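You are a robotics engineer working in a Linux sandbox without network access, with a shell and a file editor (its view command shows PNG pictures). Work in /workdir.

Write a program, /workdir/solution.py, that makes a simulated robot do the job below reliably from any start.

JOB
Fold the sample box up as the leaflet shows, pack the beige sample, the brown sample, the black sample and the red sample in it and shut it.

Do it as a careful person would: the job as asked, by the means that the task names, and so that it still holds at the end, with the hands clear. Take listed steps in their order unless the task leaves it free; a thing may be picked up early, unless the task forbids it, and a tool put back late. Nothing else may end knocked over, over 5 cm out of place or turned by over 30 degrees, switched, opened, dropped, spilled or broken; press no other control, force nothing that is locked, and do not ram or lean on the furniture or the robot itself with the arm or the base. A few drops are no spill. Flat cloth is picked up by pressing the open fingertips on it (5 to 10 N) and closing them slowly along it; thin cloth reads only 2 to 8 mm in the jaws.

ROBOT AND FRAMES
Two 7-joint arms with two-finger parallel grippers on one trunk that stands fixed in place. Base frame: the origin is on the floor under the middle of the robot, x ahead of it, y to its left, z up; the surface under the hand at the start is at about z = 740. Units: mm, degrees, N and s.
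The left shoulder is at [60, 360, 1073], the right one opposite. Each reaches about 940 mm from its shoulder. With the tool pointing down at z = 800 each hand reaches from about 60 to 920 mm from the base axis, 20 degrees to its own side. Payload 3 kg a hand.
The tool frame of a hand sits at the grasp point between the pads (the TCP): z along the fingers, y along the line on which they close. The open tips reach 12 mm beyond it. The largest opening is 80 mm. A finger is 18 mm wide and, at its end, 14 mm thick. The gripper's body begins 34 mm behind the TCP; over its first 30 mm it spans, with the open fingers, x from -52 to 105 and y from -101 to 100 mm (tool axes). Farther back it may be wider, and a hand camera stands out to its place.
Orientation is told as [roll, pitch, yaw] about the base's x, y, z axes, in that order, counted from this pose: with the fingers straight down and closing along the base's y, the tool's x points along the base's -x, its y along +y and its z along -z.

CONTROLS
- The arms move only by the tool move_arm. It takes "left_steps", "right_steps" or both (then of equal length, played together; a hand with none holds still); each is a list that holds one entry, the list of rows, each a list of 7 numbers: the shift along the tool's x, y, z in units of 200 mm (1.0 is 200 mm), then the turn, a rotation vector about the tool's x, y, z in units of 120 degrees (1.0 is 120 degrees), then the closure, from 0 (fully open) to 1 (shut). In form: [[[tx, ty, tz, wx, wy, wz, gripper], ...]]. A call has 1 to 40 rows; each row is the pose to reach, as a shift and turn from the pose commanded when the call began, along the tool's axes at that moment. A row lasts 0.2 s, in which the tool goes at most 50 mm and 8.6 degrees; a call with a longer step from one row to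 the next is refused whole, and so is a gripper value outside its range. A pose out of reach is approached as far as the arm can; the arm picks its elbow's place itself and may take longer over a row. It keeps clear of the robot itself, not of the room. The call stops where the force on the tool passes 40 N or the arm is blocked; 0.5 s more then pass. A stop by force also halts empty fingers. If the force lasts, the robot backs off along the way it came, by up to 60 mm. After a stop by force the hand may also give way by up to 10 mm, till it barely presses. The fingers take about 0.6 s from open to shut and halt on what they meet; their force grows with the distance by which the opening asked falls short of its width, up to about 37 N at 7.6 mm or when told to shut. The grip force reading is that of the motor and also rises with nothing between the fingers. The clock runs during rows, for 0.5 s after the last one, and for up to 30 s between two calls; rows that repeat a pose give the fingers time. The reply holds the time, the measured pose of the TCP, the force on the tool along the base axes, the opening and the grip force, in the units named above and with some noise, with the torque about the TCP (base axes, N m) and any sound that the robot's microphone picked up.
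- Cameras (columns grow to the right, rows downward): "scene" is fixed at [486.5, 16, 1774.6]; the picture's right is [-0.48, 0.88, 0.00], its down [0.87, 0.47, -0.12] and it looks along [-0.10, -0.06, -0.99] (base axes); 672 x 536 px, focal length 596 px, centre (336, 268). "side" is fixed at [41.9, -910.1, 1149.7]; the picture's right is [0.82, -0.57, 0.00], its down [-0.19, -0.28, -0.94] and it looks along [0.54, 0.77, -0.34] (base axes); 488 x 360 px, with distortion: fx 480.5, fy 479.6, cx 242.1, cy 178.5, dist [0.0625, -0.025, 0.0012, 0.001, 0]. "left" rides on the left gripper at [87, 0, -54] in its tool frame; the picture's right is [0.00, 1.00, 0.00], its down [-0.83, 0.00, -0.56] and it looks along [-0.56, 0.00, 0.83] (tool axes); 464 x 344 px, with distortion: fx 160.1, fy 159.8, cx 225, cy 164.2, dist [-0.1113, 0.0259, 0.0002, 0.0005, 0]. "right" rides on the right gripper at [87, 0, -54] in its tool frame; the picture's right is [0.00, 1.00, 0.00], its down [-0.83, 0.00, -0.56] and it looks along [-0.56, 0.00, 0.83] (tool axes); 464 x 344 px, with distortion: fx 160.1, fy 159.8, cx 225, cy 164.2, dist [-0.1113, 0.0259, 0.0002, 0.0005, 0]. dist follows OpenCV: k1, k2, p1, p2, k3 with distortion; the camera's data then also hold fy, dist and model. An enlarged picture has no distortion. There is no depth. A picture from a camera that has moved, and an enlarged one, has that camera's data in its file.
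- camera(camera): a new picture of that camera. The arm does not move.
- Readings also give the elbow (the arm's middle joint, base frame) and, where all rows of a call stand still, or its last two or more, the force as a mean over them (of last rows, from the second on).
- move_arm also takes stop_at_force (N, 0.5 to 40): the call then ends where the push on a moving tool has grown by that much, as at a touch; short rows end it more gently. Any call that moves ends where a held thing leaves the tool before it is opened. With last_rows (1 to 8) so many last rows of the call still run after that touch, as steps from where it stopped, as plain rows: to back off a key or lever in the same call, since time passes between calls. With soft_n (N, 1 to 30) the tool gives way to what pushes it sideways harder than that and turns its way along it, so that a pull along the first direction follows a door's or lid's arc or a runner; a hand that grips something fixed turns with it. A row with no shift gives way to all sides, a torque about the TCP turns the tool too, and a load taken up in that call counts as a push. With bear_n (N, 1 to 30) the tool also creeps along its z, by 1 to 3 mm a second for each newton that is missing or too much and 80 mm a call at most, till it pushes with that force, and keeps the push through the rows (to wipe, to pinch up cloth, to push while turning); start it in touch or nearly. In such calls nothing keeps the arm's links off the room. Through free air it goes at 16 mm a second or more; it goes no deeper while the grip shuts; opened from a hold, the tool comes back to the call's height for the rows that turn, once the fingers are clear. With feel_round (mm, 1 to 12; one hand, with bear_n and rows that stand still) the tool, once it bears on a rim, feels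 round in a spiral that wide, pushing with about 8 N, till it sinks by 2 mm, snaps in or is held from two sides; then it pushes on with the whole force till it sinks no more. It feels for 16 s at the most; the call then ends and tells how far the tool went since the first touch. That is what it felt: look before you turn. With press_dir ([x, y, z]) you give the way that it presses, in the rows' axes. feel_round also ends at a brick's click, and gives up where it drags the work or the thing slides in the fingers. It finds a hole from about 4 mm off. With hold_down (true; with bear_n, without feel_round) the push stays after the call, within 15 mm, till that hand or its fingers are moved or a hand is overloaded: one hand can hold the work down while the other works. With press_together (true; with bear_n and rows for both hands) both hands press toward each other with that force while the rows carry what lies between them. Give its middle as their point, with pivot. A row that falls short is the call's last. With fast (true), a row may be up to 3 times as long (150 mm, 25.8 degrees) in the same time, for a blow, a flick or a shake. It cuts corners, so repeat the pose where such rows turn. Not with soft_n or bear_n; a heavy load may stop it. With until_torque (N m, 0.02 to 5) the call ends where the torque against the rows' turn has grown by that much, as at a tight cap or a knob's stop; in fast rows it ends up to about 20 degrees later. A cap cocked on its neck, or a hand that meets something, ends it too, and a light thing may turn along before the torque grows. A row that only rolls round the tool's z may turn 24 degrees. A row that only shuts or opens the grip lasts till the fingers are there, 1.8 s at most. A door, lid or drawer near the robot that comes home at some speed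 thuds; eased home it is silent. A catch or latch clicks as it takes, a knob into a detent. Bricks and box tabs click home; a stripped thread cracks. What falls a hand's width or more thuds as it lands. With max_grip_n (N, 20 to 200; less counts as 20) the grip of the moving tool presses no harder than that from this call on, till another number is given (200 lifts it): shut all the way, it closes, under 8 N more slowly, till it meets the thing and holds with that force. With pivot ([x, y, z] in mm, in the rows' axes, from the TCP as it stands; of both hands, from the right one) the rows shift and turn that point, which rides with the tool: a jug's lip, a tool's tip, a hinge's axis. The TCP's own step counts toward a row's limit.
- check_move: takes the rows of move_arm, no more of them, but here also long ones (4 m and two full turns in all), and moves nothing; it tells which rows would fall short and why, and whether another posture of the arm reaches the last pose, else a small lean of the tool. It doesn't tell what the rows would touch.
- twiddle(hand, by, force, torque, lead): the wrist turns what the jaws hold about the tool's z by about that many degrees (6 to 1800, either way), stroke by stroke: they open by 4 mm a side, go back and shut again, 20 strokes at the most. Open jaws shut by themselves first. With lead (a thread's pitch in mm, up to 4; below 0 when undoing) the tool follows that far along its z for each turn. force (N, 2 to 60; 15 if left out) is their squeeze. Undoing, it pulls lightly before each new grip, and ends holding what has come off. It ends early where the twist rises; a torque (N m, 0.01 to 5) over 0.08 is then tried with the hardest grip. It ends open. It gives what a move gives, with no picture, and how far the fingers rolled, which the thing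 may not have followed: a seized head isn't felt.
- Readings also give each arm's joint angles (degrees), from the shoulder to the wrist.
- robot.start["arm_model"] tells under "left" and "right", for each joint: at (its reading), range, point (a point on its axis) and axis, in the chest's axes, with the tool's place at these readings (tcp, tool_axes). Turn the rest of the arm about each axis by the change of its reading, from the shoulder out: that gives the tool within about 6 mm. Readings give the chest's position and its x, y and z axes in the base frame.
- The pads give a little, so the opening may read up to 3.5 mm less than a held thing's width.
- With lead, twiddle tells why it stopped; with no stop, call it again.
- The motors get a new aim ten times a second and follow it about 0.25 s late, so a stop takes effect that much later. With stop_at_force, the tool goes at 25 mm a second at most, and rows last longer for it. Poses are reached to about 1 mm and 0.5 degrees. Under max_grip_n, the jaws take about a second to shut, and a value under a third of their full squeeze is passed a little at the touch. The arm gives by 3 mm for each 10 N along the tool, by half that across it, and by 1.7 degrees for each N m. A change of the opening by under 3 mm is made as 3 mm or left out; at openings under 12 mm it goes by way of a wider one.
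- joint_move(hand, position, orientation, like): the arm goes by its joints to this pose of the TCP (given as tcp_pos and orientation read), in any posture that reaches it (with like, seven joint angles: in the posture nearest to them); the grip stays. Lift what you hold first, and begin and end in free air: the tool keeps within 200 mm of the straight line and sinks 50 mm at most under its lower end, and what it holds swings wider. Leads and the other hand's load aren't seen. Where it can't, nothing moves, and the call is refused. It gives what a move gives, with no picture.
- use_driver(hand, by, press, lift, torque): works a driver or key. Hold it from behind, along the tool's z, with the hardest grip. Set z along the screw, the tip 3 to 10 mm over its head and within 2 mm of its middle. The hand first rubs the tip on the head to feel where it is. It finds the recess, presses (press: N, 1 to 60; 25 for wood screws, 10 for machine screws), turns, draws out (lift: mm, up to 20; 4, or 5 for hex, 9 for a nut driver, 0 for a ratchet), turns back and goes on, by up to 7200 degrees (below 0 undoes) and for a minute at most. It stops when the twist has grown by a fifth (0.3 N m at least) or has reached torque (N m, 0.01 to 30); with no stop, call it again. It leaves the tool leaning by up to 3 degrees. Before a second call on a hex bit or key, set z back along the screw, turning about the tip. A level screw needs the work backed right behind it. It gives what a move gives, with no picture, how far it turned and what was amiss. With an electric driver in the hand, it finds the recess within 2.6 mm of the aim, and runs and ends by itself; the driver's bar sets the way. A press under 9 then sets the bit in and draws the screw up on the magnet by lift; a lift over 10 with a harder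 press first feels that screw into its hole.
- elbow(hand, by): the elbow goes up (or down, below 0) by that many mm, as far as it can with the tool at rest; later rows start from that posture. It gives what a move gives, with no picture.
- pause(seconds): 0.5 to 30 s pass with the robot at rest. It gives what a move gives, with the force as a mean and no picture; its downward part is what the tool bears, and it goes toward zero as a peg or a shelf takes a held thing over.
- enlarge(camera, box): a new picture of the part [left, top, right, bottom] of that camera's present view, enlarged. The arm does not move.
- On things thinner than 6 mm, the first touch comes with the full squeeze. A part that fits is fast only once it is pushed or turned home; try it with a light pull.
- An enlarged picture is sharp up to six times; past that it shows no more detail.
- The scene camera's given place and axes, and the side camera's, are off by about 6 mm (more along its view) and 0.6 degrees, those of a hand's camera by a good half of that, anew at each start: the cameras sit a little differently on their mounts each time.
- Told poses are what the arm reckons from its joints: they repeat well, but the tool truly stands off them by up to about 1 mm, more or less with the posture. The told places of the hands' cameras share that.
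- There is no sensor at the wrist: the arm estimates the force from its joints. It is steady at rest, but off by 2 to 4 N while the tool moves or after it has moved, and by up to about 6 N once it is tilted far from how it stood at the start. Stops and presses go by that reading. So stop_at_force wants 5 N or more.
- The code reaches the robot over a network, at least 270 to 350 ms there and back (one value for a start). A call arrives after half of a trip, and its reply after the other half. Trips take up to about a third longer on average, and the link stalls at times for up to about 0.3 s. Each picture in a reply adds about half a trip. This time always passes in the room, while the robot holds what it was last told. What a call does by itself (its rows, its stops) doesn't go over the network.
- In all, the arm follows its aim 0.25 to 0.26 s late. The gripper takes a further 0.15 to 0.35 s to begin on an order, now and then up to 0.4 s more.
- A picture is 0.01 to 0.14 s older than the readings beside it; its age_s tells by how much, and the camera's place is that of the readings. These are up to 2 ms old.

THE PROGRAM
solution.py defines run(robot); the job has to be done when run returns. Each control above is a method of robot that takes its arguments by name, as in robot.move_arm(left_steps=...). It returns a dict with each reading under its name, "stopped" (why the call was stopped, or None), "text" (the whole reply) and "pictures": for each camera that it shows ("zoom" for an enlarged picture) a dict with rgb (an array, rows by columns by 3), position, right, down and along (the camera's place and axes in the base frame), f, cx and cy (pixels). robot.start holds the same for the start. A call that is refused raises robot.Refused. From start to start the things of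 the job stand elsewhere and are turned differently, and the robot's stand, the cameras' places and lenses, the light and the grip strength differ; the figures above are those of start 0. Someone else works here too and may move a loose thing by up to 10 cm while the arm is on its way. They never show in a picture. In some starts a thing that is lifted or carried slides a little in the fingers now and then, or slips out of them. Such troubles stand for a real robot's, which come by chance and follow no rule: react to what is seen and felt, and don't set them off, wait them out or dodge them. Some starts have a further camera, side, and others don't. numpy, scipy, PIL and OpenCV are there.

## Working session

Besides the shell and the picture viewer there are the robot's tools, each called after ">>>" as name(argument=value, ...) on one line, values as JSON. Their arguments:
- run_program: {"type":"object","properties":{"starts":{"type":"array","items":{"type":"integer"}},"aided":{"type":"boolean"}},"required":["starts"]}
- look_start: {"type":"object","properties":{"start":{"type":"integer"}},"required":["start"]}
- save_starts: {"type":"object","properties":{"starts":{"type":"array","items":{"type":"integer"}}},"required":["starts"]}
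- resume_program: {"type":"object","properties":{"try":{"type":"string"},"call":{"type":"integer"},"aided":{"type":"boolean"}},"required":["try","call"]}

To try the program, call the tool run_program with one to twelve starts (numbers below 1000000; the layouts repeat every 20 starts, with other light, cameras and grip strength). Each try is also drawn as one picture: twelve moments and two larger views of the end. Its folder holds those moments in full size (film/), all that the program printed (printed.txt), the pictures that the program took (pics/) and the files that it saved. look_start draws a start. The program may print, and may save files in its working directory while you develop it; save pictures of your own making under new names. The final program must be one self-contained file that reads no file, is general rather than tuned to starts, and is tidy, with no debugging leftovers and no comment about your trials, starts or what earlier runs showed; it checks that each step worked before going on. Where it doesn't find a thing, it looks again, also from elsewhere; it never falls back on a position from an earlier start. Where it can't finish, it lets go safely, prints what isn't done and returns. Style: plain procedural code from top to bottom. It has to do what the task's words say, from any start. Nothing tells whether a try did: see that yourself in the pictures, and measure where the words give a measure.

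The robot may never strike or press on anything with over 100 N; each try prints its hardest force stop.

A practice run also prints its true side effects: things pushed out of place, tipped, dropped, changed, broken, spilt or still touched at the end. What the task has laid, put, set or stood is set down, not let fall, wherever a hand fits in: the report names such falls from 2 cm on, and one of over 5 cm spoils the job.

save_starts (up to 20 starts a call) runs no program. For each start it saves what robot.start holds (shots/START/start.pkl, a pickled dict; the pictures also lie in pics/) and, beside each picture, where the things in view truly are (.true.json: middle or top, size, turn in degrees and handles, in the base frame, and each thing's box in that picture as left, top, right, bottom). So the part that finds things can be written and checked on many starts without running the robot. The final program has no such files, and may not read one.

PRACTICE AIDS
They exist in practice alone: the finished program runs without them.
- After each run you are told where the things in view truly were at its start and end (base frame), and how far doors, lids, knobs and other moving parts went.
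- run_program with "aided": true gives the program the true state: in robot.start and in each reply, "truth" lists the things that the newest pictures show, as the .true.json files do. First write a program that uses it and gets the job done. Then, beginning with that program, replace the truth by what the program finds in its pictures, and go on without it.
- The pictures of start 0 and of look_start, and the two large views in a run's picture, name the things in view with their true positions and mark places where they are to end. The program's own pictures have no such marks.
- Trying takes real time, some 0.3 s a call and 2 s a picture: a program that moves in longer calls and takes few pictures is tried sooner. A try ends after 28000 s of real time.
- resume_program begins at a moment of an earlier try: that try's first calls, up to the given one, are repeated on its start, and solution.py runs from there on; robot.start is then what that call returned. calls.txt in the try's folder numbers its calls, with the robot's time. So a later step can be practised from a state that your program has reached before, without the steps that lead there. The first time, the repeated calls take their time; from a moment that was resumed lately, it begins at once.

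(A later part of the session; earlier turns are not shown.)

```bash
cd /workdir && cat dev/p2_vision.py dev/p2b_things.py dev/hook.py dev/off.py
```

```text
# ---------------------------------------------------------------- pictures

FOCAL, CENTRE, VIEW_SIZE = 160.0, np.array([250.0, 180.0]), (500, 290)
CARD_WARMTH = 0.36      # log(red / blue) of the card, over that of the table
CARD_BLOOM = 0.45       # pixels by which the bright card looks larger than it is


def project(view, points, error=None):
    """Pixels of base-frame points; error is the camera's shift and turn off its told place."""
    error = S.camera_error[view.hand] if error is None else error
    seen = ((points - view.position) @ view.axes.T - error[:3]) @ turn(error[3:], 1.0)
    return CENTRE + FOCAL * seen[..., :2] / np.maximum(seen[..., 2:], 5.0)


def pick(image, pixels):
    pixels = pixels.astype(np.float32)
    return cv2.remap(image, pixels[..., 0], pixels[..., 1], cv2.INTER_LINEAR)


def paint(mask, pixels, value=1):
    cv2.fillConvexPoly(mask, cv2.convexHull(np.round(pixels * 8).astype(np.int32)), value, shift=3)


def hand_parts(pose):
    """The corners of boxes that enclose a hand: both fingers first, then the body, camera and wrist."""
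    position, axes, opening = pose
    inner = opening / 2 - 3
    boxes = [((-13, 13), (s * inner, s * (inner + 26)), (-34, 15)) for s in (1, -1)]
    boxes += [((-35, 35), (-105, 105), (-160, -32)), ((-55, 108), (-20, 20), (-115, -32)),
              ((-70, 70), (-70, 70), (-330, -160))]
    return [np.array(np.meshgrid(*box)).reshape(3, -1).T @ axes.T + position for box in boxes]


def make_view(hand, picture, reading):
    """A hand's picture without distortion, as log colours, with the hands masked out."""
    lens = np.array([[picture["f"], 0, picture["cx"]], [0, picture.get("fy", picture["f"]), picture["cy"]], [0, 0, 1]])
    ideal = np.array([[FOCAL, 0, CENTRE[0]], [0, FOCAL, CENTRE[1]], [0, 0, 1]])
    pixels = cv2.initUndistortRectifyMap(lens, np.array(picture.get("dist", [0.0] * 5), float), None, ideal,
                                         VIEW_SIZE, cv2.CV_32FC2)[0]
    rgb = np.asarray(picture["rgb"], np.float32)
    view = SimpleNamespace(hand=hand, position=np.array(picture["position"], float),
                           axes=np.array([picture[k] for k in ("right", "down", "along")], float),
                           colour=np.log(pick(rgb, pixels) + 8))
    view.warmth = view.colour[..., 0] - view.colour[..., 2]
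    valid = (pick(np.ones(rgb.shape[:2], np.float32), pixels) > 0.99).astype(np.uint8)
    for other in HANDS:
        for part in hand_parts(measured(other, reading))[:2 if other == hand else None]:
            paint(valid, project(view, part), 0)
    view.valid = cv2.erode(valid, np.ones((5, 5), np.uint8), borderValue=0).astype(np.float32)
    return view


def look(hand):
    reply = S.robot.camera(camera=hand)
    return make_view(hand, reply["pictures"][hand], S.reading)


def chroma(colour):
    return colour[..., :1] - colour[..., 1:]


def table_tint(views):
    """The commonest chroma in the middle of the table, as one camera shows it."""
    patch = grid(np.arange(540, 700, 4), np.arange(-480, 400, 4), TABLE)
    found = []
    for view in views:
        pixels = project(view, patch)
        found.append(chroma(pick(view.colour, pixels))[pick(view.valid, pixels) > 0.99])
    found = np.vstack(found)
    found = found[found[:, 1] < np.percentile(found[:, 1], 20) + CARD_WARMTH / 3]
    return np.median(found, 0)


def cardness(view):
    """+1 where the picture shows card, -1 where it shows something cooler, 0 where it shows nothing."""
    return np.clip((view.warmth - S.tint[view.hand][1]) / CARD_WARMTH * 4 - 1.8, -1, 1) * view.valid


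# ---------------------------------------------------------------- finding the box

def rim_points(outline):
    """Points along an outline and their outward normals."""
    points, normals = [], []
    for a, b in zip(outline, outline[1:] + outline[:1]):
        a, b = np.array([*a, 0.0]), np.array([*b, 0.0])
        length = np.linalg.norm(b - a)
        for share in np.linspace(0, 1, int(length / 5) + 3)[1:-1]:
            points.append(a + share * (b - a))
            normals.append(np.cross(b - a, UP) / length)
    return np.array(points), np.array(normals)


RIMS = {name: rim_points(panel[3]) for name, panel in PANELS.items()}
CORNERS = {name: np.array([(x, y, z) for x, y in panel[3] for z in (-CARD / 2, CARD / 2)])
           for name, panel in PANELS.items()}


def panel_frames(frame, bends):
    """For each panel, the turn and shift that take it from the flat blank to its place."""
    frames = {None: (turn(UP, frame[2]), np.array([frame[0], frame[1], TABLE + CARD / 2]))}
    for name, (parent, hinge, way, _) in PANELS.items():
        axes, origin = frames[parent]
        if bends.get(name):
            bent = turn([way[1], -way[0], 0], bends[name])
            hinge = np.array([*hinge, 0.0])
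            axes, origin = axes @ bent, origin + axes @ (hinge - bent @ hinge)
        frames[name] = axes, origin
    return frames


def silhouette(view, frame, bends, names=PANELS):
    mask = np.zeros(VIEW_SIZE[::-1], np.uint8)
    frames = panel_frames(frame, bends)
    for name in names:
        paint(mask, project(view, CORNERS[name] @ frames[name][0].T + frames[name][1]))
    return mask.astype(np.float32)


def match_outline(view, frame, bends, reach, springy=()):
    """Pairs points on the box's expected outline with the edges of card seen within reach of them.
    The springy panels, whose angles are only roughly known, take no part."""
    frames = panel_frames(frame, bends)
    mask = silhouette(view, frame, bends)
    valid = view.valid * (1 - cv2.dilate(silhouette(view, frame, bends, springy), np.ones((7, 7))))
    steps = np.arange(-reach - 1.5, reach + 1.6, 0.25)
    matches, expected = [], 0
    for name, (points, normals) in RIMS.items():
        axes, origin = frames[name]
        sight = (view.position - origin) @ axes - points
        points = points - np.outer(np.sign(sight[:, 2]) * np.sign((sight * normals).sum(1)), UP) * CARD / 2
        pixels = project(view, points @ axes.T + origin)
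        along = project(view, (points + np.cross(UP, normals)) @ axes.T + origin) - pixels
        out = along[:, ::-1] * [1, -1] / (np.linalg.norm(along, axis=1, keepdims=True) + 1e-9)
        ends = pixels[:, None] + out[:, None] * np.array([[-3], [3]])
        sides = pick(mask, ends)
        out *= np.sign(sides[:, :1] - sides[:, 1:])
        usable = (np.abs(sides[:, 0] - sides[:, 1]) > 0.9) & (pick(valid, ends).min(1) > 0.99)
        usable &= pick(mask, pixels[:, None] + 1.5 * out[:, None])[:, 0] < 0.7
        if not usable.any():
            continue
        points, pixels, out = points[usable], pixels[usable], out[usable]
        line = pixels[:, None] + out[:, None] * steps[:, None]
        profile = cv2.blur(pick(view.warmth, line), (5, 1))
        drop = (profile[:, :-8] - profile[:, 8:]) * (pick(view.valid, line)[:, 4:-4] > 0.99)
        drop *= drop == cv2.dilate(drop, np.ones((1, 7)))
        offsets = steps[4:-4][(drop * (1 - 0.3 * np.abs(steps[4:-4]) / reach)).argmax(1)]
        found = (drop.max(1) > CARD_WARMTH / 5) & (np.abs(offsets) <= reach)
        expected += len(points)
        matches.append((name, points[found], (pixels + out * (offsets[:, None] - CARD_BLOOM))[found], out[found]))
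    return matches, expected


def fit_box(views, frame, cameras=(), reaches=(9, 5, 3, 2)):
    """Fits the box's place, and the errors of the named cameras, to the outlines in the views."""
    start = np.r_[frame, np.zeros(6 * len(cameras))]
    doubt = np.r_[5, 5, 1.5, [2, 2, 4, 0.2, 0.2, 0.2] * len(cameras)]

    def misses(values):
        frames, errors = panel_frames(values[:3], S.bends), dict(zip(cameras, values[3:].reshape(-1, 6)))
        result = [(values - start) / doubt * 0.6]
        for view, (matches, _) in zip(views, matched):
            if matches:
                points = np.vstack([p @ frames[name][0].T + frames[name][1] for name, p, _, _ in matches])
                seen, out = (np.vstack([match[k] for match in matches]) for k in (2, 3))
                result.append(((project(view, points, errors.get(view.hand)) - seen) * out).sum(1))
        return np.concatenate(result)

    values = start
    for reach in reaches:
        matched = [match_outline(view, values[:3], S.bends, reach, S.springy) for view in views]
        values = least_squares(misses, values, loss="cauchy", f_scale=reach / 4, x_scale=doubt, max_nfev=12).x
        S.camera_error.update(zip(cameras, values[3:].reshape(-1, 6)))
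    hits = int((np.abs(misses(values)[len(values):]) < 1.2).sum())
    expected = sum(count for _, count in matched)
    return SimpleNamespace(frame=values[:3], hits=hits, expected=expected, share=hits / max(1, expected))


def search_box(view, frame, span, yaws):
    """The place within span of the given one where the box's outline fits the card in the view best."""
    step, shifts = 4.0, int(span / 4)
    near = grid(*[np.arange(-110, 111) * step] * 2) + [frame[0], frame[1], TABLE]
    wide = grid(*[np.arange(-110 - shifts, 111 + shifts) * step] * 2) + [frame[0], frame[1], TABLE]
    seen = pick(cardness(view), project(view, wide))
    eye, best = view.position, (-np.inf, frame)
    for yaw in yaws:
        frames = panel_frames((frame[0], frame[1], yaw), S.bends)
        shape = np.zeros(near.shape[:2], np.uint8)
        for name in PANELS:
            corners = CORNERS[name] @ frames[name][0].T + frames[name][1]
            cast = eye + (corners - eye) * (eye[2] - TABLE) / np.maximum(eye[2] - corners[:, 2:], 20)
            paint(shape, (cast - near[0, 0])[:, 1::-1] / step)
        shape = shape.astype(np.float32)
        score = cv2.matchTemplate(seen, shape - cv2.GaussianBlur(shape, (0, 0), 4), cv2.TM_CCORR)
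        i, j = np.unravel_index(score.argmax(), score.shape)
        if score[i, j] > best[0]:
            best = score[i, j], np.array([frame[0] + (i - shifts) * step, frame[1] + (j - shifts) * step, yaw])
    return best[1]


def locate(hand):
    """Looks where the box is now, and returns the view.  While it is held down, its steady panels may be
    out of sight."""
    view = look(hand)
    fit = fit_box([view], S.box)
    if S.holds and fit.expected < 30:
        return view
    if fit.share < 0.7:
        other = fit_box([view], search_box(view, S.box, 130, S.box[2] + np.arange(-39, 40, 3)))
        if other.hits > 1.2 * fit.hits and other.share > fit.share:
            fit = other
    if fit.hits < 20 or fit.share < 0.45:
        raise Lost("the box was not seen clearly")
    S.box = fit.frame
    return view


def locate_from_above():
    """Searches a wider stretch of the table for the box, from high up."""
    move("left", raised("left", 300))
    swing("left", at([np.clip(S.box[0], 450, 600), S.box[1] + 60, 300], lean(-90), S.aim["left"][2], BASE))
    view = look("left")
    fit = fit_box([view], search_box(view, S.box, 200, S.box[2] + np.arange(-45, 46, 3)))
    if fit.hits > 30 and fit.share > 0.5:
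        S.box = fit.frame


def still_out(view, name, *parents):
    """Whether card is seen over the table where a panel would be if it and these parents were not folded."""
    axes, origin = panel_frames(S.box, {**S.bends, **dict.fromkeys((name, *parents), 0)})[name]
    low, high = CORNERS[name].min(0), CORNERS[name].max(0)
    shares = np.linspace(0.15, 0.85, 12)
    points = (low + grid(shares, shares, 0.5) * (high - low)) @ axes.T + origin
    pixels, eye = project(view, points), view.position
    behind = eye + (points - eye) * (eye[2] - TABLE) / (eye[2] - points[..., 2:])
    telling = (pick(view.valid - cv2.dilate(silhouette(view, S.box, S.bends), np.ones((7, 7))), pixels) > 0.99)
    telling &= room(S.to_edge, behind) > 0
    return telling.sum() > 10 and pick(cardness(view), pixels)[telling].mean() > -0.2


def likeliest_bend(view, name, angles):
    """The angle of one panel at which most of the expected outline is really seen."""
    def support(angle):
        matches, expected = match_outline(view, S.box, {**S.bends, name: angle}, 2)
        return 2 * sum(len(match[1]) for match in matches) - expected
    return max(angles, key=support)


# ---------------------------------------------------------------- finding the samples and the free table

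# Each sample's top against the table: its log brightness, the root of its redness, and the spread of that.
LOOKS = {"beige": (0.2, 0.33, 0.07), "brown": (-0.45, 0.44, 0.08), "black": (-0.5, 0.11, 0.1), "red": (-0.45, 0.85, 0.17)}
WAYS = [(axis, way) for axis in (0, 1) for way in (1, -1)]


def band(image, axis, first, last):
    """Each pixel's mean over the pixels from first to last steps further along an axis."""
    steps = np.arange(-np.ceil(max(abs(first), abs(last))), np.ceil(max(abs(first), abs(last))) + 1)
    kernel = np.clip(np.minimum(steps - min(first, last), max(first, last) - steps) + 1, 0, 1)
    kernel = (kernel / kernel.sum()).astype(np.float32)
    return cv2.filter2D(image, -1, kernel[:, None] if axis == 0 else kernel[None], borderType=cv2.BORDER_CONSTANT)


def outer_edges(view, ticks, frame):
    """For each way out of a block that stands square to the frame: where its outline may run, and where
    the view can tell.  A side that faces the camera ends at its foot, any other at its top."""
    eye, slopes, valid = within(view.position, frame), [], []
    for height in (0.5, SAMPLE[2] - 0.5):
        pixels = project(view, place(grid(ticks, ticks, height), frame))
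        colour = pick(view.colour, pixels)
        slopes.append([np.sqrt(cv2.Sobel(colour, -1, axis, 1 - axis) ** 2 @ np.ones(3, np.float32)) / 8
                       for axis in (0, 1)])
        valid.append(pick(view.valid, pixels))
    edges = {}
    for axis, way in WAYS:
        facing = np.expand_dims(way * (eye[axis] - ticks) > 0, 1 - axis)
        slope, seen = np.where(facing, slopes[0][axis], slopes[1][axis]), np.where(facing, *valid)
        beyond = band(slope, axis, 3 * way, 6 * way)
        crest = slope / (cv2.dilate(slope, np.ones((5, 1) if axis == 0 else (1, 5))) + 1e-4)
        sharp = np.clip((slope - beyond - 0.01) / (beyond + 0.025), 0, 1) * crest ** 2 * seen
        edges[axis, way] = 1.5 * band(sharp, axis, -0.8, 0.8), seen
    return edges


def find_samples(views, middle, span, step):
    """Blocks of a sample's size within span of middle, the most likely first."""
    ticks = np.arange(-int(span / step), int(span / step) + 1) * step
    found = []
    for yaw in np.arange(0, 90, 2.5 * step):
        frame = (*middle, yaw)
        edges = [outer_edges(view, ticks, frame) for view in views]
        edges = {key: sum(e[key][0] for e in edges) / np.maximum(sum(e[key][1] for e in edges), 1) for key in WAYS}
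        for size, quarter in ((SAMPLE[:2], 0), (SAMPLE[1::-1], 90)):
            score = 1
            for axis, way in WAYS:
                run, out = 0.42 * size[1 - axis] / step, way * (size[axis] / 2 - 0.7) / step
                score = score * band(band(edges[axis, way], 1 - axis, -run, run), axis, out, out)
            for i, j in np.argwhere((score == cv2.dilate(score, np.ones((15, 15)))) & (score > 0.02)):
                found.append((score[i, j], np.array([*place([ticks[i], ticks[j], 0], frame)[:2], yaw + quarter])))
    samples = []
    for score, frame in sorted(found, key=lambda item: -item[0]):
        if all(np.linalg.norm(frame[:2] - other.frame[:2]) > 40 for other in samples):
            samples.append(SimpleNamespace(frame=frame, score=score, colour=top_colour(views, frame)))
    return samples


def top_colour(views, frame):
    """Brightness, redness and warmth of a sample's top, against the table's."""
    top = place(grid(np.linspace(-27, 27, 10), np.linspace(-17, 17, 7), SAMPLE[2]), frame)
    around = place(grid(np.linspace(-80, 80, 12), np.linspace(-70, 70, 12)), frame)
    found = []
    for view in views:
        colours = [pick(view.colour, project(view, points))[pick(view.valid, project(view, points)) > 0.99]
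                   for points in (top, around)]
        if len(colours[0]) > top[..., 0].size / 2:
            found.append([np.percentile(colours[0][:, 1], 30) - np.median(colours[1][:, 1]),
                          *(np.median(chroma(colours[0]), 0) - S.tint[view.hand])])
    return np.mean(found, 0) if found else np.zeros(3)


CELL = 4.0
MAP = grid(np.arange(150, 1050, CELL), np.arange(-750, 600, CELL), TABLE)


def disc(radius):
    return cv2.getStructuringElement(cv2.MORPH_ELLIPSE, (2 * int(radius / CELL) + 1,) * 2)


def map_table(views):
    """Finds the table top as the smooth stretch of its tint round the blank, and the leaflet as the
    large gap in that stretch."""
    blank = np.zeros(MAP.shape[:2], np.uint8)
    for name, (axes, origin) in list(panel_frames(S.box, {}).items())[1:]:
        paint(blank, (CORNERS[name] @ axes.T + origin - MAP[0, 0])[:, 1::-1] / CELL)
    blank, bare = cv2.dilate(blank, disc(24)), np.zeros_like(blank)
    for view in views:
        colour = cv2.GaussianBlur(view.colour, (0, 0), 1)
        slope = np.hypot(cv2.Sobel(colour, -1, 1, 0), cv2.Sobel(colour, -1, 0, 1)).max(2) / 8
        plain = (slope < 0.04) & (np.abs(cv2.blur(chroma(colour), (3, 3)) - S.tint[view.hand]) < [0.055, 0.08]).all(2)
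        plain = (pick(plain * view.valid, project(view, MAP)) > 0.5).astype(np.uint8)
        count, labels, stats, _ = cv2.connectedComponentsWithStats(cv2.morphologyEx(plain, cv2.MORPH_OPEN, disc(8)))
        for label in range(1, count):
            if stats[label, cv2.CC_STAT_AREA] * CELL ** 2 > 150 ** 2 and blank[labels == label].any():
                bare[labels == label] = 1
    if not bare.any():
        raise GiveUp("the table top was not found")
    top = np.zeros_like(bare)
    paint(top, np.argwhere(cv2.morphologyEx(bare, cv2.MORPH_OPEN, disc(24)))[:, ::-1])
    hidden = cv2.morphologyEx(top & ~(bare | blank) & 1, cv2.MORPH_OPEN, disc(16))
    _, labels, stats, _ = cv2.connectedComponentsWithStats(hidden)
    behind = MAP[..., 0] > S.box[0] + 100
    sizes = np.bincount(labels[behind & (labels > 0)], minlength=1)
    leaflet = (labels == sizes.argmax()) & (labels > 0)
    S.to_edge = cv2.distanceTransform(top, cv2.DIST_L2, 5) * CELL
    S.to_leaflet = cv2.distanceTransform((~leaflet).astype(np.uint8), cv2.DIST_L2, 5) * CELL


def room(distances, points):
    """Looks points of the base frame up in one of the table's distance maps."""
    cells = np.round((np.asarray(points)[..., :2] - MAP[0, 0, :2]) / CELL).astype(int)
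    cells = np.clip(cells, 0, np.array(distances.shape) - 1)
    return distances[cells[..., 0], cells[..., 1]]


def see_samples(views, middle, span, step):
    """Notes where the samples that aren't packed yet lie, as far as the views show; returns their colours."""
    found = [sample for sample in find_samples(views, middle, span, step)
             if sample.score > 0.15 and room(S.to_edge, sample.frame) > 0 and room(S.to_leaflet, sample.frame) > 0]
    wanted = [colour for colour in COLOURS if colour not in S.packed]
    costs = np.full((len(wanted), len(found) + len(wanted)), 12.0)
    for i, colour in enumerate(wanted):
        brightness, redness, spread = LOOKS[colour]
        for j, sample in enumerate(found):
            moved = np.linalg.norm(sample.frame[:2] - S.samples[colour][:2]) if colour in S.samples else 0
            costs[i, j] = (((sample.colour[0] - brightness) / 0.35) ** 2 + min(moved / 30, 2) + 0.8 / sample.score
                           + ((np.sqrt(max(sample.colour[1], 0)) - redness) / spread) ** 2 - 2)
            if any(np.linalg.norm(sample.frame[:2] - S.samples[other][:2]) < 20 for other in S.packed):
                costs[i, j] = 99
    seen = {wanted[i]: found[j].frame for i, j in zip(*linear_sum_assignment(costs)) if j < len(found)}
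    S.samples.update(seen)
    return set(seen)
# ======== development hook (not part of the final program)
import pickle,sys,gzip,base64,traceback,re
np.set_printoptions(precision=1,suppress=True,linewidth=250)
D=SimpleNamespace(n=0,truth={},things=[],views=0,last=None,saw=set())
NM={'side+':'left side','side-':'right side','front ear+':'left front ear','front ear-':'right front ear','back ear+':'left back ear','back ear-':'right back ear','front wall':'front wall','wall top':'wall top','inner wall':'inner wall','back wall':'back wall','lid':'lid','flap':'lid flap','wing+':'left lid wing','wing-':'right lid wing'}
SH={'side+':'sF','side-':'sN','front ear+':'efF','front ear-':'efN','back ear+':'ebF','back ear-':'ebN','front wall':'fw','wall top':'top','inner wall':'in','back wall':'bw','lid':'lid','flap':'flap','wing+':'wF','wing-':'wN'}
def log(*a):
    with open('log.txt','a') as f: f.write(re.sub(r' +',' ',' '.join(map(str,a))).replace('[ ','[')+'\n')
_print=print
def print(*a): _print(*a); log('PRINT',*a)
def tb(k): return D.truth.get('sample box '+NM[k],{}).get('now')
def truebox():
    b=D.truth.get('sample box')
    if b is None: return None
    fr=np.array([*b['centre'][:2],wrap(b['yaw']-180)]); A=[(0,0)]; B=[b['centre'][:2]]
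    flat=lambda *ks: all(abs(tb(k) or 0)<1 for k in ks)
    P={'side+':(86.6,0),'side-':(-86.6,0),'front wall':(0,81.6),'back wall':(0,-81.6)}
    if flat('back wall'): P['lid']=(0,-128.6)
    if flat('back wall','lid'): P['flap']=(0,-281.7)
    if flat('front wall'): P['wall top']=(0,128.5)
    for k,p in P.items():
        t=D.truth.get('sample box '+NM[k])
        if t and t['name'] in D.saw: A.append(p); B.append(t['pivot'][:2])
    if len(A)<4 or 'sample box' not in D.saw: return fr
    A,B=np.array(A,float),np.array(B,float); a,b=A-A.mean(0),B-B.mean(0); th=np.degrees(np.arctan2((a[:,0]*b[:,1]-a[:,1]*b[:,0]).sum(),(a*b).sum()))
    return np.r_[B.mean(0)-turn(UP,th)[:2,:2]@A.mean(0),th]
class Proxy:
    def __init__(s,r): s.r=r; s.start=r.start; s.Refused=r.Refused; s.note(r.start)
    def note(s,r):
        if r.get('truth'):
            D.things=r['truth']; D.saw={t['name'] for t in D.things}
            for t in r['truth']: D.truth[t['name']]=t
    def __getattr__(s,name):
        def call(**kw):
            st=[f for f in traceback.extract_stack()[:-1] if f.name not in('move','play','move_both','feel','settle','set_opening','look','swing','wait','<lambda>','lower','carry','push_through')][-1]
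            try: r=getattr(s.r,name)(**kw)
            except s.Refused as e: log('REFUSED',name,st.name,e); raise
            D.n+=1; s.note(r)
            if name=='camera': D.last=r['pictures'][kw['camera']]; return r
            hs=[h for h in HANDS if h+'_steps' in kw or kw.get('hand')==h]
            o=f"[{D.n}] {st.name}:{st.lineno}{'' if name=='move_arm' else ' '+name[:5]} {r.get('clock')}"; Rz=turn(UP,S.box[2])
            for h in hs:
                p,R,w=measured(h,r); o+=f" {h[0].upper()}{within(p+12*R[:,2],S.box)} F{np.round(np.array(r[h+'_ft_force'])@Rz).astype(int)} w{w}"
                if name=='joint_move': o+=f" q{np.round(r[h+'_joint angles']).astype(int)}"
            for h in HANDS:
                if h not in hs and (h in S.holds or not hs): o+=f" {h[0]}F{np.round(np.array(r[h+'_ft_force'])@Rz).astype(int)}"
            A={k:tb(k) for k in NM if tb(k) is not None}; old=getattr(D,'A',{})
            o+=' | '+' '.join(f'{SH[k]}={v:.0f}' for k,v in A.items() if abs(v-old.get(k,0))>1.5); D.A={k:v if abs(v-old.get(k,0))>1.5 else old.get(k,0) for k,v in A.items()}
            t=truebox()
            if t is not None and 'sample box' in D.saw and np.abs(t-S.box).max()>1.5: o+=f' box{t-S.box}'
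            extra=[l for l in r['text'].split('\n') if not l.startswith(('clock','left_','right_','chest','left joints','right joints','stops so far')) and l!=r['stopped'] and 'its own' not in l]
            sp=re.sub(r'stopped in row |the force on the tool |; the comm.*|\(the read.*?\)','',r['stopped'] or '').replace('changed by as much as was asked','touch')
            log(o,('| '+sp) if sp else '',*extra)
            with open('joints.txt','a') as f: f.write(' '.join(map(str,[D.n]+[v for h in HANDS for k in ('_tcp_pos','_orientation','_joint angles','_elbow') for v in r[h+k]]))+'\n')
            return r
        return call
_look,_locate,_see,_fit=look,locate,see_samples,fit_box
def look(hand):
    v=_look(hand)
    with open('views.pkl','ab') as f: pickle.dump(dict(n=D.n,hand=hand,picture=D.last,reading={k:x for k,x in S.reading.items() if k not in('pictures','truth','text')},box=S.box.copy(),bends=dict(S.bends),springy=set(S.springy),error=dict(S.camera_error),tint=getattr(S,'tint',None),things=D.things,true=truebox(),true_bends={k:tb(k) for k in NM},by=traceback.extract_stack()[-3].name),f)
    return v
def fit_box(*a,**k):
    f=_fit(*a,**k); D.fits.append(f); return f
D.fits=[]
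def locate(hand):
    D.fits=[]
    try: return _locate(hand)
    finally:
        t=truebox(); log(f'[{D.n}] LOC {hand[0]} {S.box} err',None if t is None else S.box-t,*[f'hits {f.hits} {f.share:.2f}' for f in D.fits])
_lb,_so=likeliest_bend,still_out
def likeliest_bend(v,n,a):
    r=_lb(v,n,a); log(f'BEND {n} {r} true {tb(n)}'); return r
def still_out(v,n,*a):
    r=_so(v,n,*a)
    if r: log(f'OUT {n} true {tb(n)}')
    return r
def see_samples(*a):
    r=_see(*a); T=[t for t in D.things if t['name']=='sample']; o=[]
    for c in sorted(r):
        f=S.samples[c]; t=min(T,key=lambda t:np.linalg.norm(t['centre'][:2]-f[:2])) if T else None
        o.append(f'{c}{np.round(f).astype(int)}'+(f" e{np.r_[f[:2]-t['centre'][:2],wrap(f[2]-t['yaw'],-90,180)]}" if t and np.linalg.norm(t['centre'][:2]-f[:2])<40 else ''))
    log(f'[{D.n}] SEE',*o); return r
def staged(i,step):
    def go():
        log(f'==== stage {i} call {D.n}'); pickle.dump({k:v for k,v in vars(S).items() if k not in('robot','reading')},open(f'state{i}.pkl','wb'))
        if FIRST<=i<=LAST: step()
        if i==0 and FIRST==0: log('work',S.work,'cam',*[np.array2string(S.camera_error[h],precision=2) for h in HANDS])
        if i==LAST: raise StopIteration
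    return go
STEPS=[(n,staged(i,s)) for i,(n,s) in enumerate(STEPS)]
_begin,_run=begin,run
def begin(robot):
    _begin(robot)
    if STATE: vars(S).update(pickle.loads(gzip.decompress(base64.b64decode(STATE))))
    for h,sp in S.holds.items(): S.holds[h]=[o for o in (ON_FRONT,ON_BACK,ON_LID,ON_LID_END) if o.point[1]==(sp.y if hasattr(sp,'y') else sp.point[1])][0]
def run(robot):
    try: _run(Proxy(robot))
    except StopIteration: pickle.dump({k:v for k,v in vars(S).items() if k not in('robot','reading')},open(f'state{LAST+1}.pkl','wb')); log(f'==== stage {LAST+1} call {D.n}')
    except Exception: log(traceback.format_exc()); raise
# offline helpers
import pickle,json,glob,time,sys
exec(''.join(open(f'/workdir/dev/{n}.py').read() for n in ('p0_head','p1_motion','p2_vision','p2b_things')))
np.set_printoptions(precision=2,suppress=True,linewidth=200)
def reading(poses):
    r={}
    for h,(p,R,w) in poses.items(): r.update({h+'_tcp_pos':p,h+'_orientation':Rotation.from_matrix(R@FINGERS_DOWN).as_euler('xyz',degrees=True),h+'_gripper_width':w})
    return r
def load45(s):
    D=pickle.load(open(f'/workdir/runs/045_start{s}/data.pkl','rb')); V=[]
    S.camera_error={h:np.zeros(6) for h in HANDS}
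    for i,d in enumerate(D):
        P={'right':(np.array([480,-420,1050.]),FINGERS_DOWN,80)}
        if d[0]=='survey': o=D[i^1]; P[o[1]]=o[3]+(o[4],)
        P[d[1]]=d[3]+(d[4],); v=make_view(d[1],d[2],reading(P)); v.tag=d[0]; v.truth=d[5]; v.pose=P[d[1]]; V.append(v)
    S.tint={h:table_tint([v for v in V[:4] if v.hand==h]) for h in HANDS}
    T=[]
    for d in D:
        for t in d[5]:
            if not any(t['name']==u['name'] and t.get('centre')==u.get('centre') for u in T): T.append(t)
    return V,T
def rgb(v): return (np.clip(np.exp(v.colour)-8,0,255)*(0.5+0.5*v.valid[...,None])).astype('u1')
def overlay(v,frame,bends,k=1):
    im=cv2.resize(rgb(v),None,fx=k,fy=k); m=silhouette(v,frame,bends); m=cv2.resize(m.astype('f4'),None,fx=k,fy=k)>0.5
    cv2.drawContours(im,cv2.findContours(m.astype('u1'),cv2.RETR_LIST,1)[0],-1,(255,0,0),1); return im
def show(rows): cv2.imwrite('/tmp/v.png',np.vstack([np.hstack(r) for r in rows])[...,::-1])
def loadviews(run):
    d=sorted(glob.glob(f'/workdir/runs/{run}*'))[0]; V=[]
    with open(d+'/views.pkl','rb') as f:
        while True:
            try: V.append(SimpleNamespace(**pickle.load(f)))
            except EOFError: break
    for x in V:
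        S.camera_error=dict(x.error); x.view=make_view(x.hand,x.picture,x.reading)
    S.tint=V[-1].tint
    return V
def restore(x):
    S.box=x.box.copy(); S.bends=dict(x.bends); S.springy=set(x.springy); S.camera_error=dict(x.error); S.tint=x.tint or S.tint
def calib_true(V,hand):
    """camera error from flat views with the true box place"""
    X=[x for x in V if x.hand==hand and x.true is not None and all(abs(b or 0)<2 for b in x.true_bends.values())]
    e=np.zeros(6)
    for reach in (12,7,4,2,2):
        S.camera_error[hand]=e; M=[match_outline(x.view,x.true,{},reach)[0] for x in X]
        def miss(e):
            r=[e/np.array([4,4,4,.4,.4,.4])*0.3]
            for x,m in zip(X,M):
                if not m: continue
                fr=panel_frames(x.true,{}); P=np.vstack([p@fr[n][0].T+fr[n][1] for n,p,_,_ in m]); seen,out=(np.vstack([a[k] for a in m]) for k in (2,3))
                r.append(((project(x.view,P,e)-seen)*out).sum(1))
            return np.concatenate(r)
        e=least_squares(miss,e,loss='cauchy',f_scale=reach/4).x
    r=miss(e)[6:]; return e,len(r),np.median(np.abs(r)),np.median(r)
```

```bash
cd /workdir && ls runs | tail -20; ls runs/052_start1; for s in 1 19; do echo "=== $s"; awk '/==== stage 3/,/==== stage 4/' runs/052_start$s/log.txt | cut -c1-220 | head -70; done
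```

```text
046_start0
047_start0
048_start14
048_start5
049_start0
049_start8
050_start0
050_start3
051_start1
051_start4
051_start6
051_start7
052_start1
052_start12
052_start13
052_start19
052_start2
052_start4
052_start5
052_start7
calls.txt
film
film.png
joints.txt
log.txt
pics
printed.txt
solution.py
state0.pkl
state1.pkl
state2.pkl
state3.pkl
views.pkl
=== 1
==== stage 3 call 164
[165] LOC l [397.9 -27.5 0.2] err [1.1 -0.8 0.2] hits 58 0.73
[166] straighten_sides:1009 353.4 L[-94.3 52.7 33.3] F[-1 0 2] w36.0 rF[0 1 28] | 
[167] straighten_sides:1010 355.6 L[-70.2 52.3 33.8] F[-2 1 1] w36.0 rF[0 0 28] | sN=92 
[168] straighten_sides:1011 357.4 L[-83.7 53. 89.7] F[2 2 -1] w36.0 rF[0 0 29] | sN=85 
[169] straighten_sides:1009 359.5 L[94.4 52.2 33.2] F[2 1 3] w36.0 rF[0 0 29] | 
[170] straighten_sides:1010 361.6 L[69.8 52.6 33.3] F[2 1 1] w36.0 rF[0 0 28] | sF=89 
[171] straighten_sides:1011 363.4 L[83.8 52.1 90.3] F[1 1 0] w36.0 rF[0 -1 28] | sF=84 
[172] lock_front_wall:1051 joint 366.4 L[44.7 170.7 130.1] F[1 -1 0] w36.0 q[-58 44 83 141 -54 55 66] rF[0 0 28] | 
[173] lock_front_wall:1051 368.1 L[44.7 170.3 130.3] F[1 1 0] w0.0 rF[0 0 28] | 
OUT inner wall true 0.4
[175] touch_table:933 370.9 L[44.5 204.5 4.2] F[0 2 2] w0.0 rF[0 0 28] | 
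[176] touch_table:935 373.4 L[44.9 205. 1.5] F[-1 1 1] w0.0 rF[-1 0 30] | | 8 (left hand): touch
[177] raise_front_wall:1036 378.2 L[46.3 165.8 52.8] F[2 6 3] w0.0 rF[-1 -4 29] | fw=5 top=26 in=35 
[178] raise_front_wall:1039 381.0 L[44.9 153.6 20.9] F[-1 1 2] w79.9 rF[-1 -3 29] | fw=-0 top=8 in=13 
[179] raise_front_wall:1040 388.9 L[58.7 43.2 85.5] F[0 5 3] w80.1 rF[1 -4 29] | sF=81 efF=87 fw=77 top=19 in=24 box[2.7 -1.1 -1.9] 
[180] raise_front_wall:1042 391.9 L[58.6 119.1 144.4] F[1 1 0] w79.9 rF[0 -3 29] | efF=84 top=11 in=15 box[2.7 -1.1 -1.9] 
[181] raise_front_wall:1043 393.8 L[45.3 169.9 130.1] F[2 0 1] w79.9 rF[1 -4 29] | box[2.7 -1.1 -1.9] 
[183] lock_front_wall:1056 397.3 L[58.2 162.8 57. ] F[-1 3 0] w70.4 rF[0 -3 29] | fw=52 box[2.7 -1.1 -1.9] 
[184] lock_front_wall:1057 400.9 L[59.7 81.7 40.8] F[0 8 11] w70.2 rF[0 -4 29] | efF=102 efN=108 fw=92 top=43 in=44 box[2.7 -1.1 -1.9] 
[185] <genexpr>:207 402.6 L[59.3 67.8 44. ] F[1 2 4] w44.5 rF[0 -3 29] | sF=84 efF=95 efN=95 fw=90 top=52 box[2.7 -1.1 -1.9] 
[186] <genexpr>:207 404.0 L[58.7 63.6 36.1] F[2 -1 5] w44.5 rF[0 -3 28] | in=63 box[2.7 -1.1 -1.9] 
[187] <genexpr>:207 405.7 L[58.6 62.8 24.9] F[-1 -1 3] w44.4 rF[1 -3 29] | sF=86 efF=92 efN=92 in=82 box[2.7 -1.1 -1.9] 
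[188] <genexpr>:207 407.6 L[53.2 66.3 16.5] F[5 1 6] w33.7 rF[0 -3 28] | efF=89 efN=89 fw=88 in=97 box[2.2 -1. -1.7] 
[189] <genexpr>:207 409.2 L[52.2 68.6 9.8] F[1 0 4] w30.9 rF[0 -3 29] | in=104 box[2.2 -1. -1.7] 
[190] lock_front_wall:1062 412.3 L[52.5 76.2 8.7] F[1 0 2] w8.8 rF[0 -2 28] | sF=88 fw=91 top=58 in=121 box[1.9 -0.8 -1.5] 
[191] lock_front_wall:1064 414.0 L[52.5 76.2 8.7] F[1 1 2] w8.8 rF[0 -2 28] | box[1.9 -0.8 -1.5] 
[192] lock_front_wall:1068 416.4 L[52.4 78.2 8.6] F[-2 9 22] w8.8 rF[1 -2 28] | box[1.9 1.3 -1.5] 
[193] <genexpr>:207 417.9 L[52.4 76.4 8.3] F[1 1 7] w34.0 rF[0 -2 28] | top=56 in=106 box[1.9 1.3 -1.5] 
[194] lock_front_wall:1070 419.1 L[52. 78.2 74.8] F[1 1 0] w33.8 rF[1 -2 28] | sF=84 efF=84 efN=85 fw=52 top=33 in=70 box[1.9 1.3 -1.5] 
[195] lock_front_wall:1073 420.8 L[40.3 77.8 58.8] F[3 0 5] w0.0 rF[0 -2 28] | fw=47 top=36 in=81 box[1.9 1.3 -1.5] 
[196] lock_front_wall:1074 423.7 L[40. 76.2 51.5] F[0 2 24] w0.0 rF[1 -2 28] | sF=90 efF=90 efN=90 in=88 box[1.9 1.5 -1.6] 
[197] lock_front_wall:1075 425.6 L[40.5 77.9 74.5] F[1 1 2] w0.0 rF[0 -2 28] | sF=84 efF=84 efN=85 top=33 in=70 box[1.9 1.5 -1.6] 
[198] lock_front_wall:1073 428.0 L[40.5 77.8 57.7] F[2 0 5] w0.0 rF[0 -2 28] | fw=40 top=36 in=84 box[1.9 1.5 -1.6] 
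[199] lock_front_wall:1074 430.7 L[40.4 77.3 51.6] F[0 2 26] w0.0 rF[1 -2 28] | sF=90 efF=91 efN=91 fw=38 in=90 box[1.9 1.5 -1.6] 
[200] lock_front_wall:1075 431.9 L[39.6 78.3 73.8] F[2 2 0] w0.0 rF[0 -2 29] | sF=84 efF=84 efN=85 fw=40 top=33 in=70 box[1.9 1.5 -1.6] 
PRINT lock the front wall: the tabs were not heard to click
[201] withdraw:264 433.1 L[45.6 78.2 113.9] F[1 1 0] w0.0 rF[0 -2 28] | box[1.9 1.6 -1.6] 
[202] withdraw:269 436.0 L[72.7 298.4 129.3] F[1 -1 1] w0.0 rF[0 -3 29] | box[1.8 1.5 -1.5] 
[203] withdraw:264 437.4 R[-9.1 -99.2 33.6] F[-1 1 1] w80.1 | 
[204] withdraw:269 441.0 R[74.8 -389.3 130.5] F[0 1 0] w80.1 | 
[205] hold_down:907 joint 444.0 R[0.1 -100.8 130.3] F[-1 1 1] w80.1 q[-64 58 91 152 -84 62 -90] | 
[206] LOC r [398.1 -28.7 -1. ] err [-0.5 -0.1 0. ] hits 121 1.00
[207] hold_down:909 446.7 R[0.1 -99.3 8.8] F[2 1 1] w80.1 | 
[208] hold_down:911 448.5 R[1. -99.8 3.2] F[2 -1 21] w80.1 | 
[209] press_down:254 450.2 R[1. -99.8 3.1] F[2 -3 30] w80.1 | 
[210] press_down:254 451.9 R[0.9 -99.8 3.1] F[1 1 29] w80.1 | 
[211] lock_front_wall:1051 joint 454.2 L[44.9 169.6 130.2] F[3 0 0] w0.0 q[-57 45 83 140 -54 56 65] rF[1 0 30] | 
[213] lock_front_wall:1056 457.6 L[57.4 162.7 57. ] F[1 1 -1] w69.7 rF[2 1 29] | 
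[214] lock_front_wall:1057 461.3 L[57.2 80.6 38.5] F[0 2 0] w69.7 rF[1 0 29] | fw=44 
[215] <genexpr>:207 463.0 L[58.1 72.2 42.6] F[-1 11 -2] w48.3 rF[2 -1 30] | efF=86 fw=68 top=-3 in=101 
[216] <genexpr>:207 464.5 L[58.3 65.8 37.6] F[0 7 9] w47.9 rF[2 -1 27] | efF=87 efN=88 fw=78 top=-1 
[217] <genexpr>:207 466.6 L[58.1 64.6 27.2] F[3 3 6] w46.2 rF[2 -2 27] | fw=83 top=4 in=111 
[218] <genexpr>:207 469.2 L[55.5 66. 19.9] F[12 -3 8] w41.7 rF[0 1 29] | sF=87 efF=89 fw=86 top=-2 in=125 
[219] <genexpr>:207 471.4 L[53.8 68.8 10.4] F[7 -2 0] w35.2 rF[-1 2 29] | sF=89 efN=89 fw=87 top=7 in=130 box[-2.5 1.3 0.7] 
[220] lock_front_wall:1062 474.5 L[51.1 71.8 10. ] F[3 -14 -5] w34.7 rF[-1 8 27] | top=5 in=133 box[-4.5 3.4 1.6] 
[221] lock_front_wall:1064 476.2 L[51.1 71.8 9.9] F[3 -14 -5] w34.7 rF[-1 8 27] | box[-4.5 3.4 1.6] 
PRINT lock the front wall: the front wall is 35 mm thick between the fingers
[222] withdraw:264 477.4 L[49.7 72.5 15. ] F[0 2 -3] w34.3 rF[0 1 5] | top=2 in=136 lid=2 box[-6.3 4.7 1. ] | 2 (right hand): passed its limit at 40 N 
[223] press_down:254 479.1 R[-1.3 -95.3 3.5] F[-1 -2 28] w80.1 | box[-5.8 4.3 1.4] 
[224] withdraw:269 480.5 L[48. 70.9 58.6] F[3 4 -4] w41.7 rF[-2 -4 6] | fw=79 in=122 bw=13 box[-7.5 11.6 2. ] | 3 (right hand): passed its limit at 47 N 
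[225] press_down:254 482.2 R[-1.9 -85.9 6.8] F[-1 -4 27] w79.9 | bw=17 lid=-0 box[-7.5 11.7 2.2] 
[226] withdraw:264 484.2 R[-7.4 -88.9 37.8] F[0 0 0] w80.1 | sF=90 bw=10 lid=2 box[-7.8 7.7 2.2] 
[227] withdraw:269 488.5 R[81.1 -388.4 128.4] F[0 0 1] w80.1 | sN=91 fw=83 top=-0 in=129 bw=5 box[-7.7 3.9 2.1] 
[228] withdraw:264 489.8 L[50.2 67.7 98. ] F[-1 -1 -1] w38.1 | in=131 box[-5.1 0.7 2.4] 
[229] withdraw:269 492.6 L[66.2 300.9 129.6] F[0 -1 0] w16.3 | fw=91 top=36 bw=-1 box[13.3 227.5 1.7] 
[230] hold_down:907 joint 495.7 R[0.3 -99.5 130.1] F[2 0 1] w80.1 q[-63 53 91 153 -82 57 -89] | top=57 in=122 lid=-2 box[13.9 219.7 2. ] 
[231] LOC r [398.1 -28.7 -1. ] err [-13.9 -219.7 -2. ] hits 0 0.00 hits 0 0.00
PRINT lock the front wall: the box was not seen clearly
[232] withdraw:269 498.8 R[79.9 -391. 130.6] F[-1 1 1] w80.1 | bw=4 box[14.3 220.1 2.1] 
=== 19
==== stage 3 call 222
[223] LOC l [648.9 -21.9 0.3] err [-0.9 -0.5 0.4] hits 75 0.94
[224] straighten_sides:1009 441.3 L[-94.3 52.2 32.4] F[1 -2 1] w35.8 rF[-1 -1 28] | 
[225] straighten_sides:1010 443.6 L[-70.6 52.4 33.2] F[1 -2 0] w35.8 rF[-1 -1 27] | sN=88 
[226] straighten_sides:1011 445.5 L[-85. 52.3 89.8] F[1 -2 -1] w35.8 rF[-1 -1 27] | sN=85 
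[227] straighten_sides:1009 447.6 L[93.5 51.6 33.6] F[1 -1 2] w35.8 rF[-1 -1 28] | 
[228] straighten_sides:1010 449.8 L[69.8 52.2 33.2] F[2 -3 0] w36.0 rF[-1 -1 27] | sF=92 
[229] straighten_sides:1011 451.7 L[83.3 52. 89.6] F[0 -1 -1] w35.8 rF[-1 -1 27] | sF=84 
[230] lock_front_wall:1051 joint 454.8 L[45.4 170.6 130.5] F[0 -1 0] w35.8 q[-26 55 58 90 -46 68 43] rF[-1 -1 28] | 
[231] lock_front_wall:1051 456.3 L[45.2 170. 130.5] F[1 -1 1] w0.0 rF[-1 -1 27] | 
OUT inner wall true 0.4
[233] touch_table:933 459.3 L[45.1 204.7 3.8] F[1 1 1] w0.0 rF[-1 -1 28] | 
[234] touch_table:935 461.6 L[44.6 204.5 1.6] F[1 0 -1] w0.0 rF[-1 -1 28] | | 7 (left hand): touch
[235] raise_front_wall:1036 466.3 L[46.2 167.9 52.5] F[2 5 3] w0.0 rF[-1 -3 28] | fw=4 top=40 in=18 box[1.7 -0.1 -0.7] 
[236] raise_front_wall:1039 469.2 L[45.3 153.8 20.7] F[0 -1 0] w79.8 rF[-1 -2 28] | fw=0 top=16 in=4 box[1.7 0. -0.6] 
[237] raise_front_wall:1040 477.1 L[57.2 44.2 86.7] F[0 2 3] w80.0 rF[-1 -2 27] | sF=81 efF=85 fw=68 top=44 in=14 box[1.7 -0.1 -0.7] 
[238] raise_front_wall:1042 480.2 L[57.9 119.8 145. ] F[0 0 0] w79.8 rF[0 -2 27] | efF=82 top=22 in=6 box[1.8 -0.2 -0.8] 
[239] raise_front_wall:1043 482.1 L[45.5 170.4 129.7] F[2 -2 -1] w79.8 rF[-1 -2 28] | box[1.8 -0.2 -0.8] 
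[241] lock_front_wall:1056 485.6 L[57.7 162. 57.2] F[0 0 0] w69.8 rF[-1 -3 27] | fw=50 top=27 box[1.7 -0.1 -0.7] 
[242] lock_front_wall:1057 489.2 L[59.5 82.6 41.7] F[0 6 8] w69.4 rF[0 -3 27] | sF=84 efF=103 efN=105 fw=92 top=62 in=20 box[1.7 -0.2 -0.7] 
[243] <genexpr>:207 491.0 L[58.3 68.1 44.8] F[1 1 2] w43.7 rF[0 -3 27] | sF=86 efF=98 efN=98 top=73 in=15 box[1.7 -0.2 -0.7] 
[244] <genexpr>:207 492.5 L[58. 63.6 37.2] F[0 -2 4] w43.8 rF[0 -2 28] | sF=88 efF=95 efN=95 top=80 in=28 box[1.7 -0.2 -0.7] 
[245] <genexpr>:207 494.2 L[57.8 62.4 26.6] F[0 -2 2] w43.7 rF[0 -2 27] | sF=90 efF=92 efN=93 top=97 box[1.7 -0.2 -0.7] 
[246] <genexpr>:207 496.1 L[52.4 65.9 18.9] F[3 -2 3] w32.3 rF[0 -3 27] | in=45 box[1.7 -0.2 -0.7] 
[247] <genexpr>:207 497.8 L[52. 67.3 12.2] F[2 -4 4] w29.6 rF[0 -2 27] | efF=90 efN=90 in=53 box[1.7 -0.2 -0.7] 
[248] lock_front_wall:1062 501.4 L[51.6 77.4 12.9] F[-2 2 6] w9.1 rF[-1 -3 28] | sF=88 top=72 in=109 
[249] lock_front_wall:1064 503.1 L[51.6 77.5 12.9] F[-2 2 6] w9.1 rF[0 -3 27] | 
[250] lock_front_wall:1068 506.0 L[52.1 77.8 12.7] F[-12 9 29] w9.1 rF[1 -3 27] | box[1.7 0.6 -0.7] 
[251] <genexpr>:207 507.5 L[52.4 74.9 5.1] F[0 0 5] w34.2 rF[-1 -4 29] | top=88 in=92 box[1.7 0.6 -0.7] heard: click, click
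[252] lock_front_wall:1070 508.8 L[51.4 76.1 71.7] F[2 -1 -1] w34.2 rF[0 -3 26] | fw=89 box[1.7 0.6 -0.7] 
==== stage 4 call 252
```

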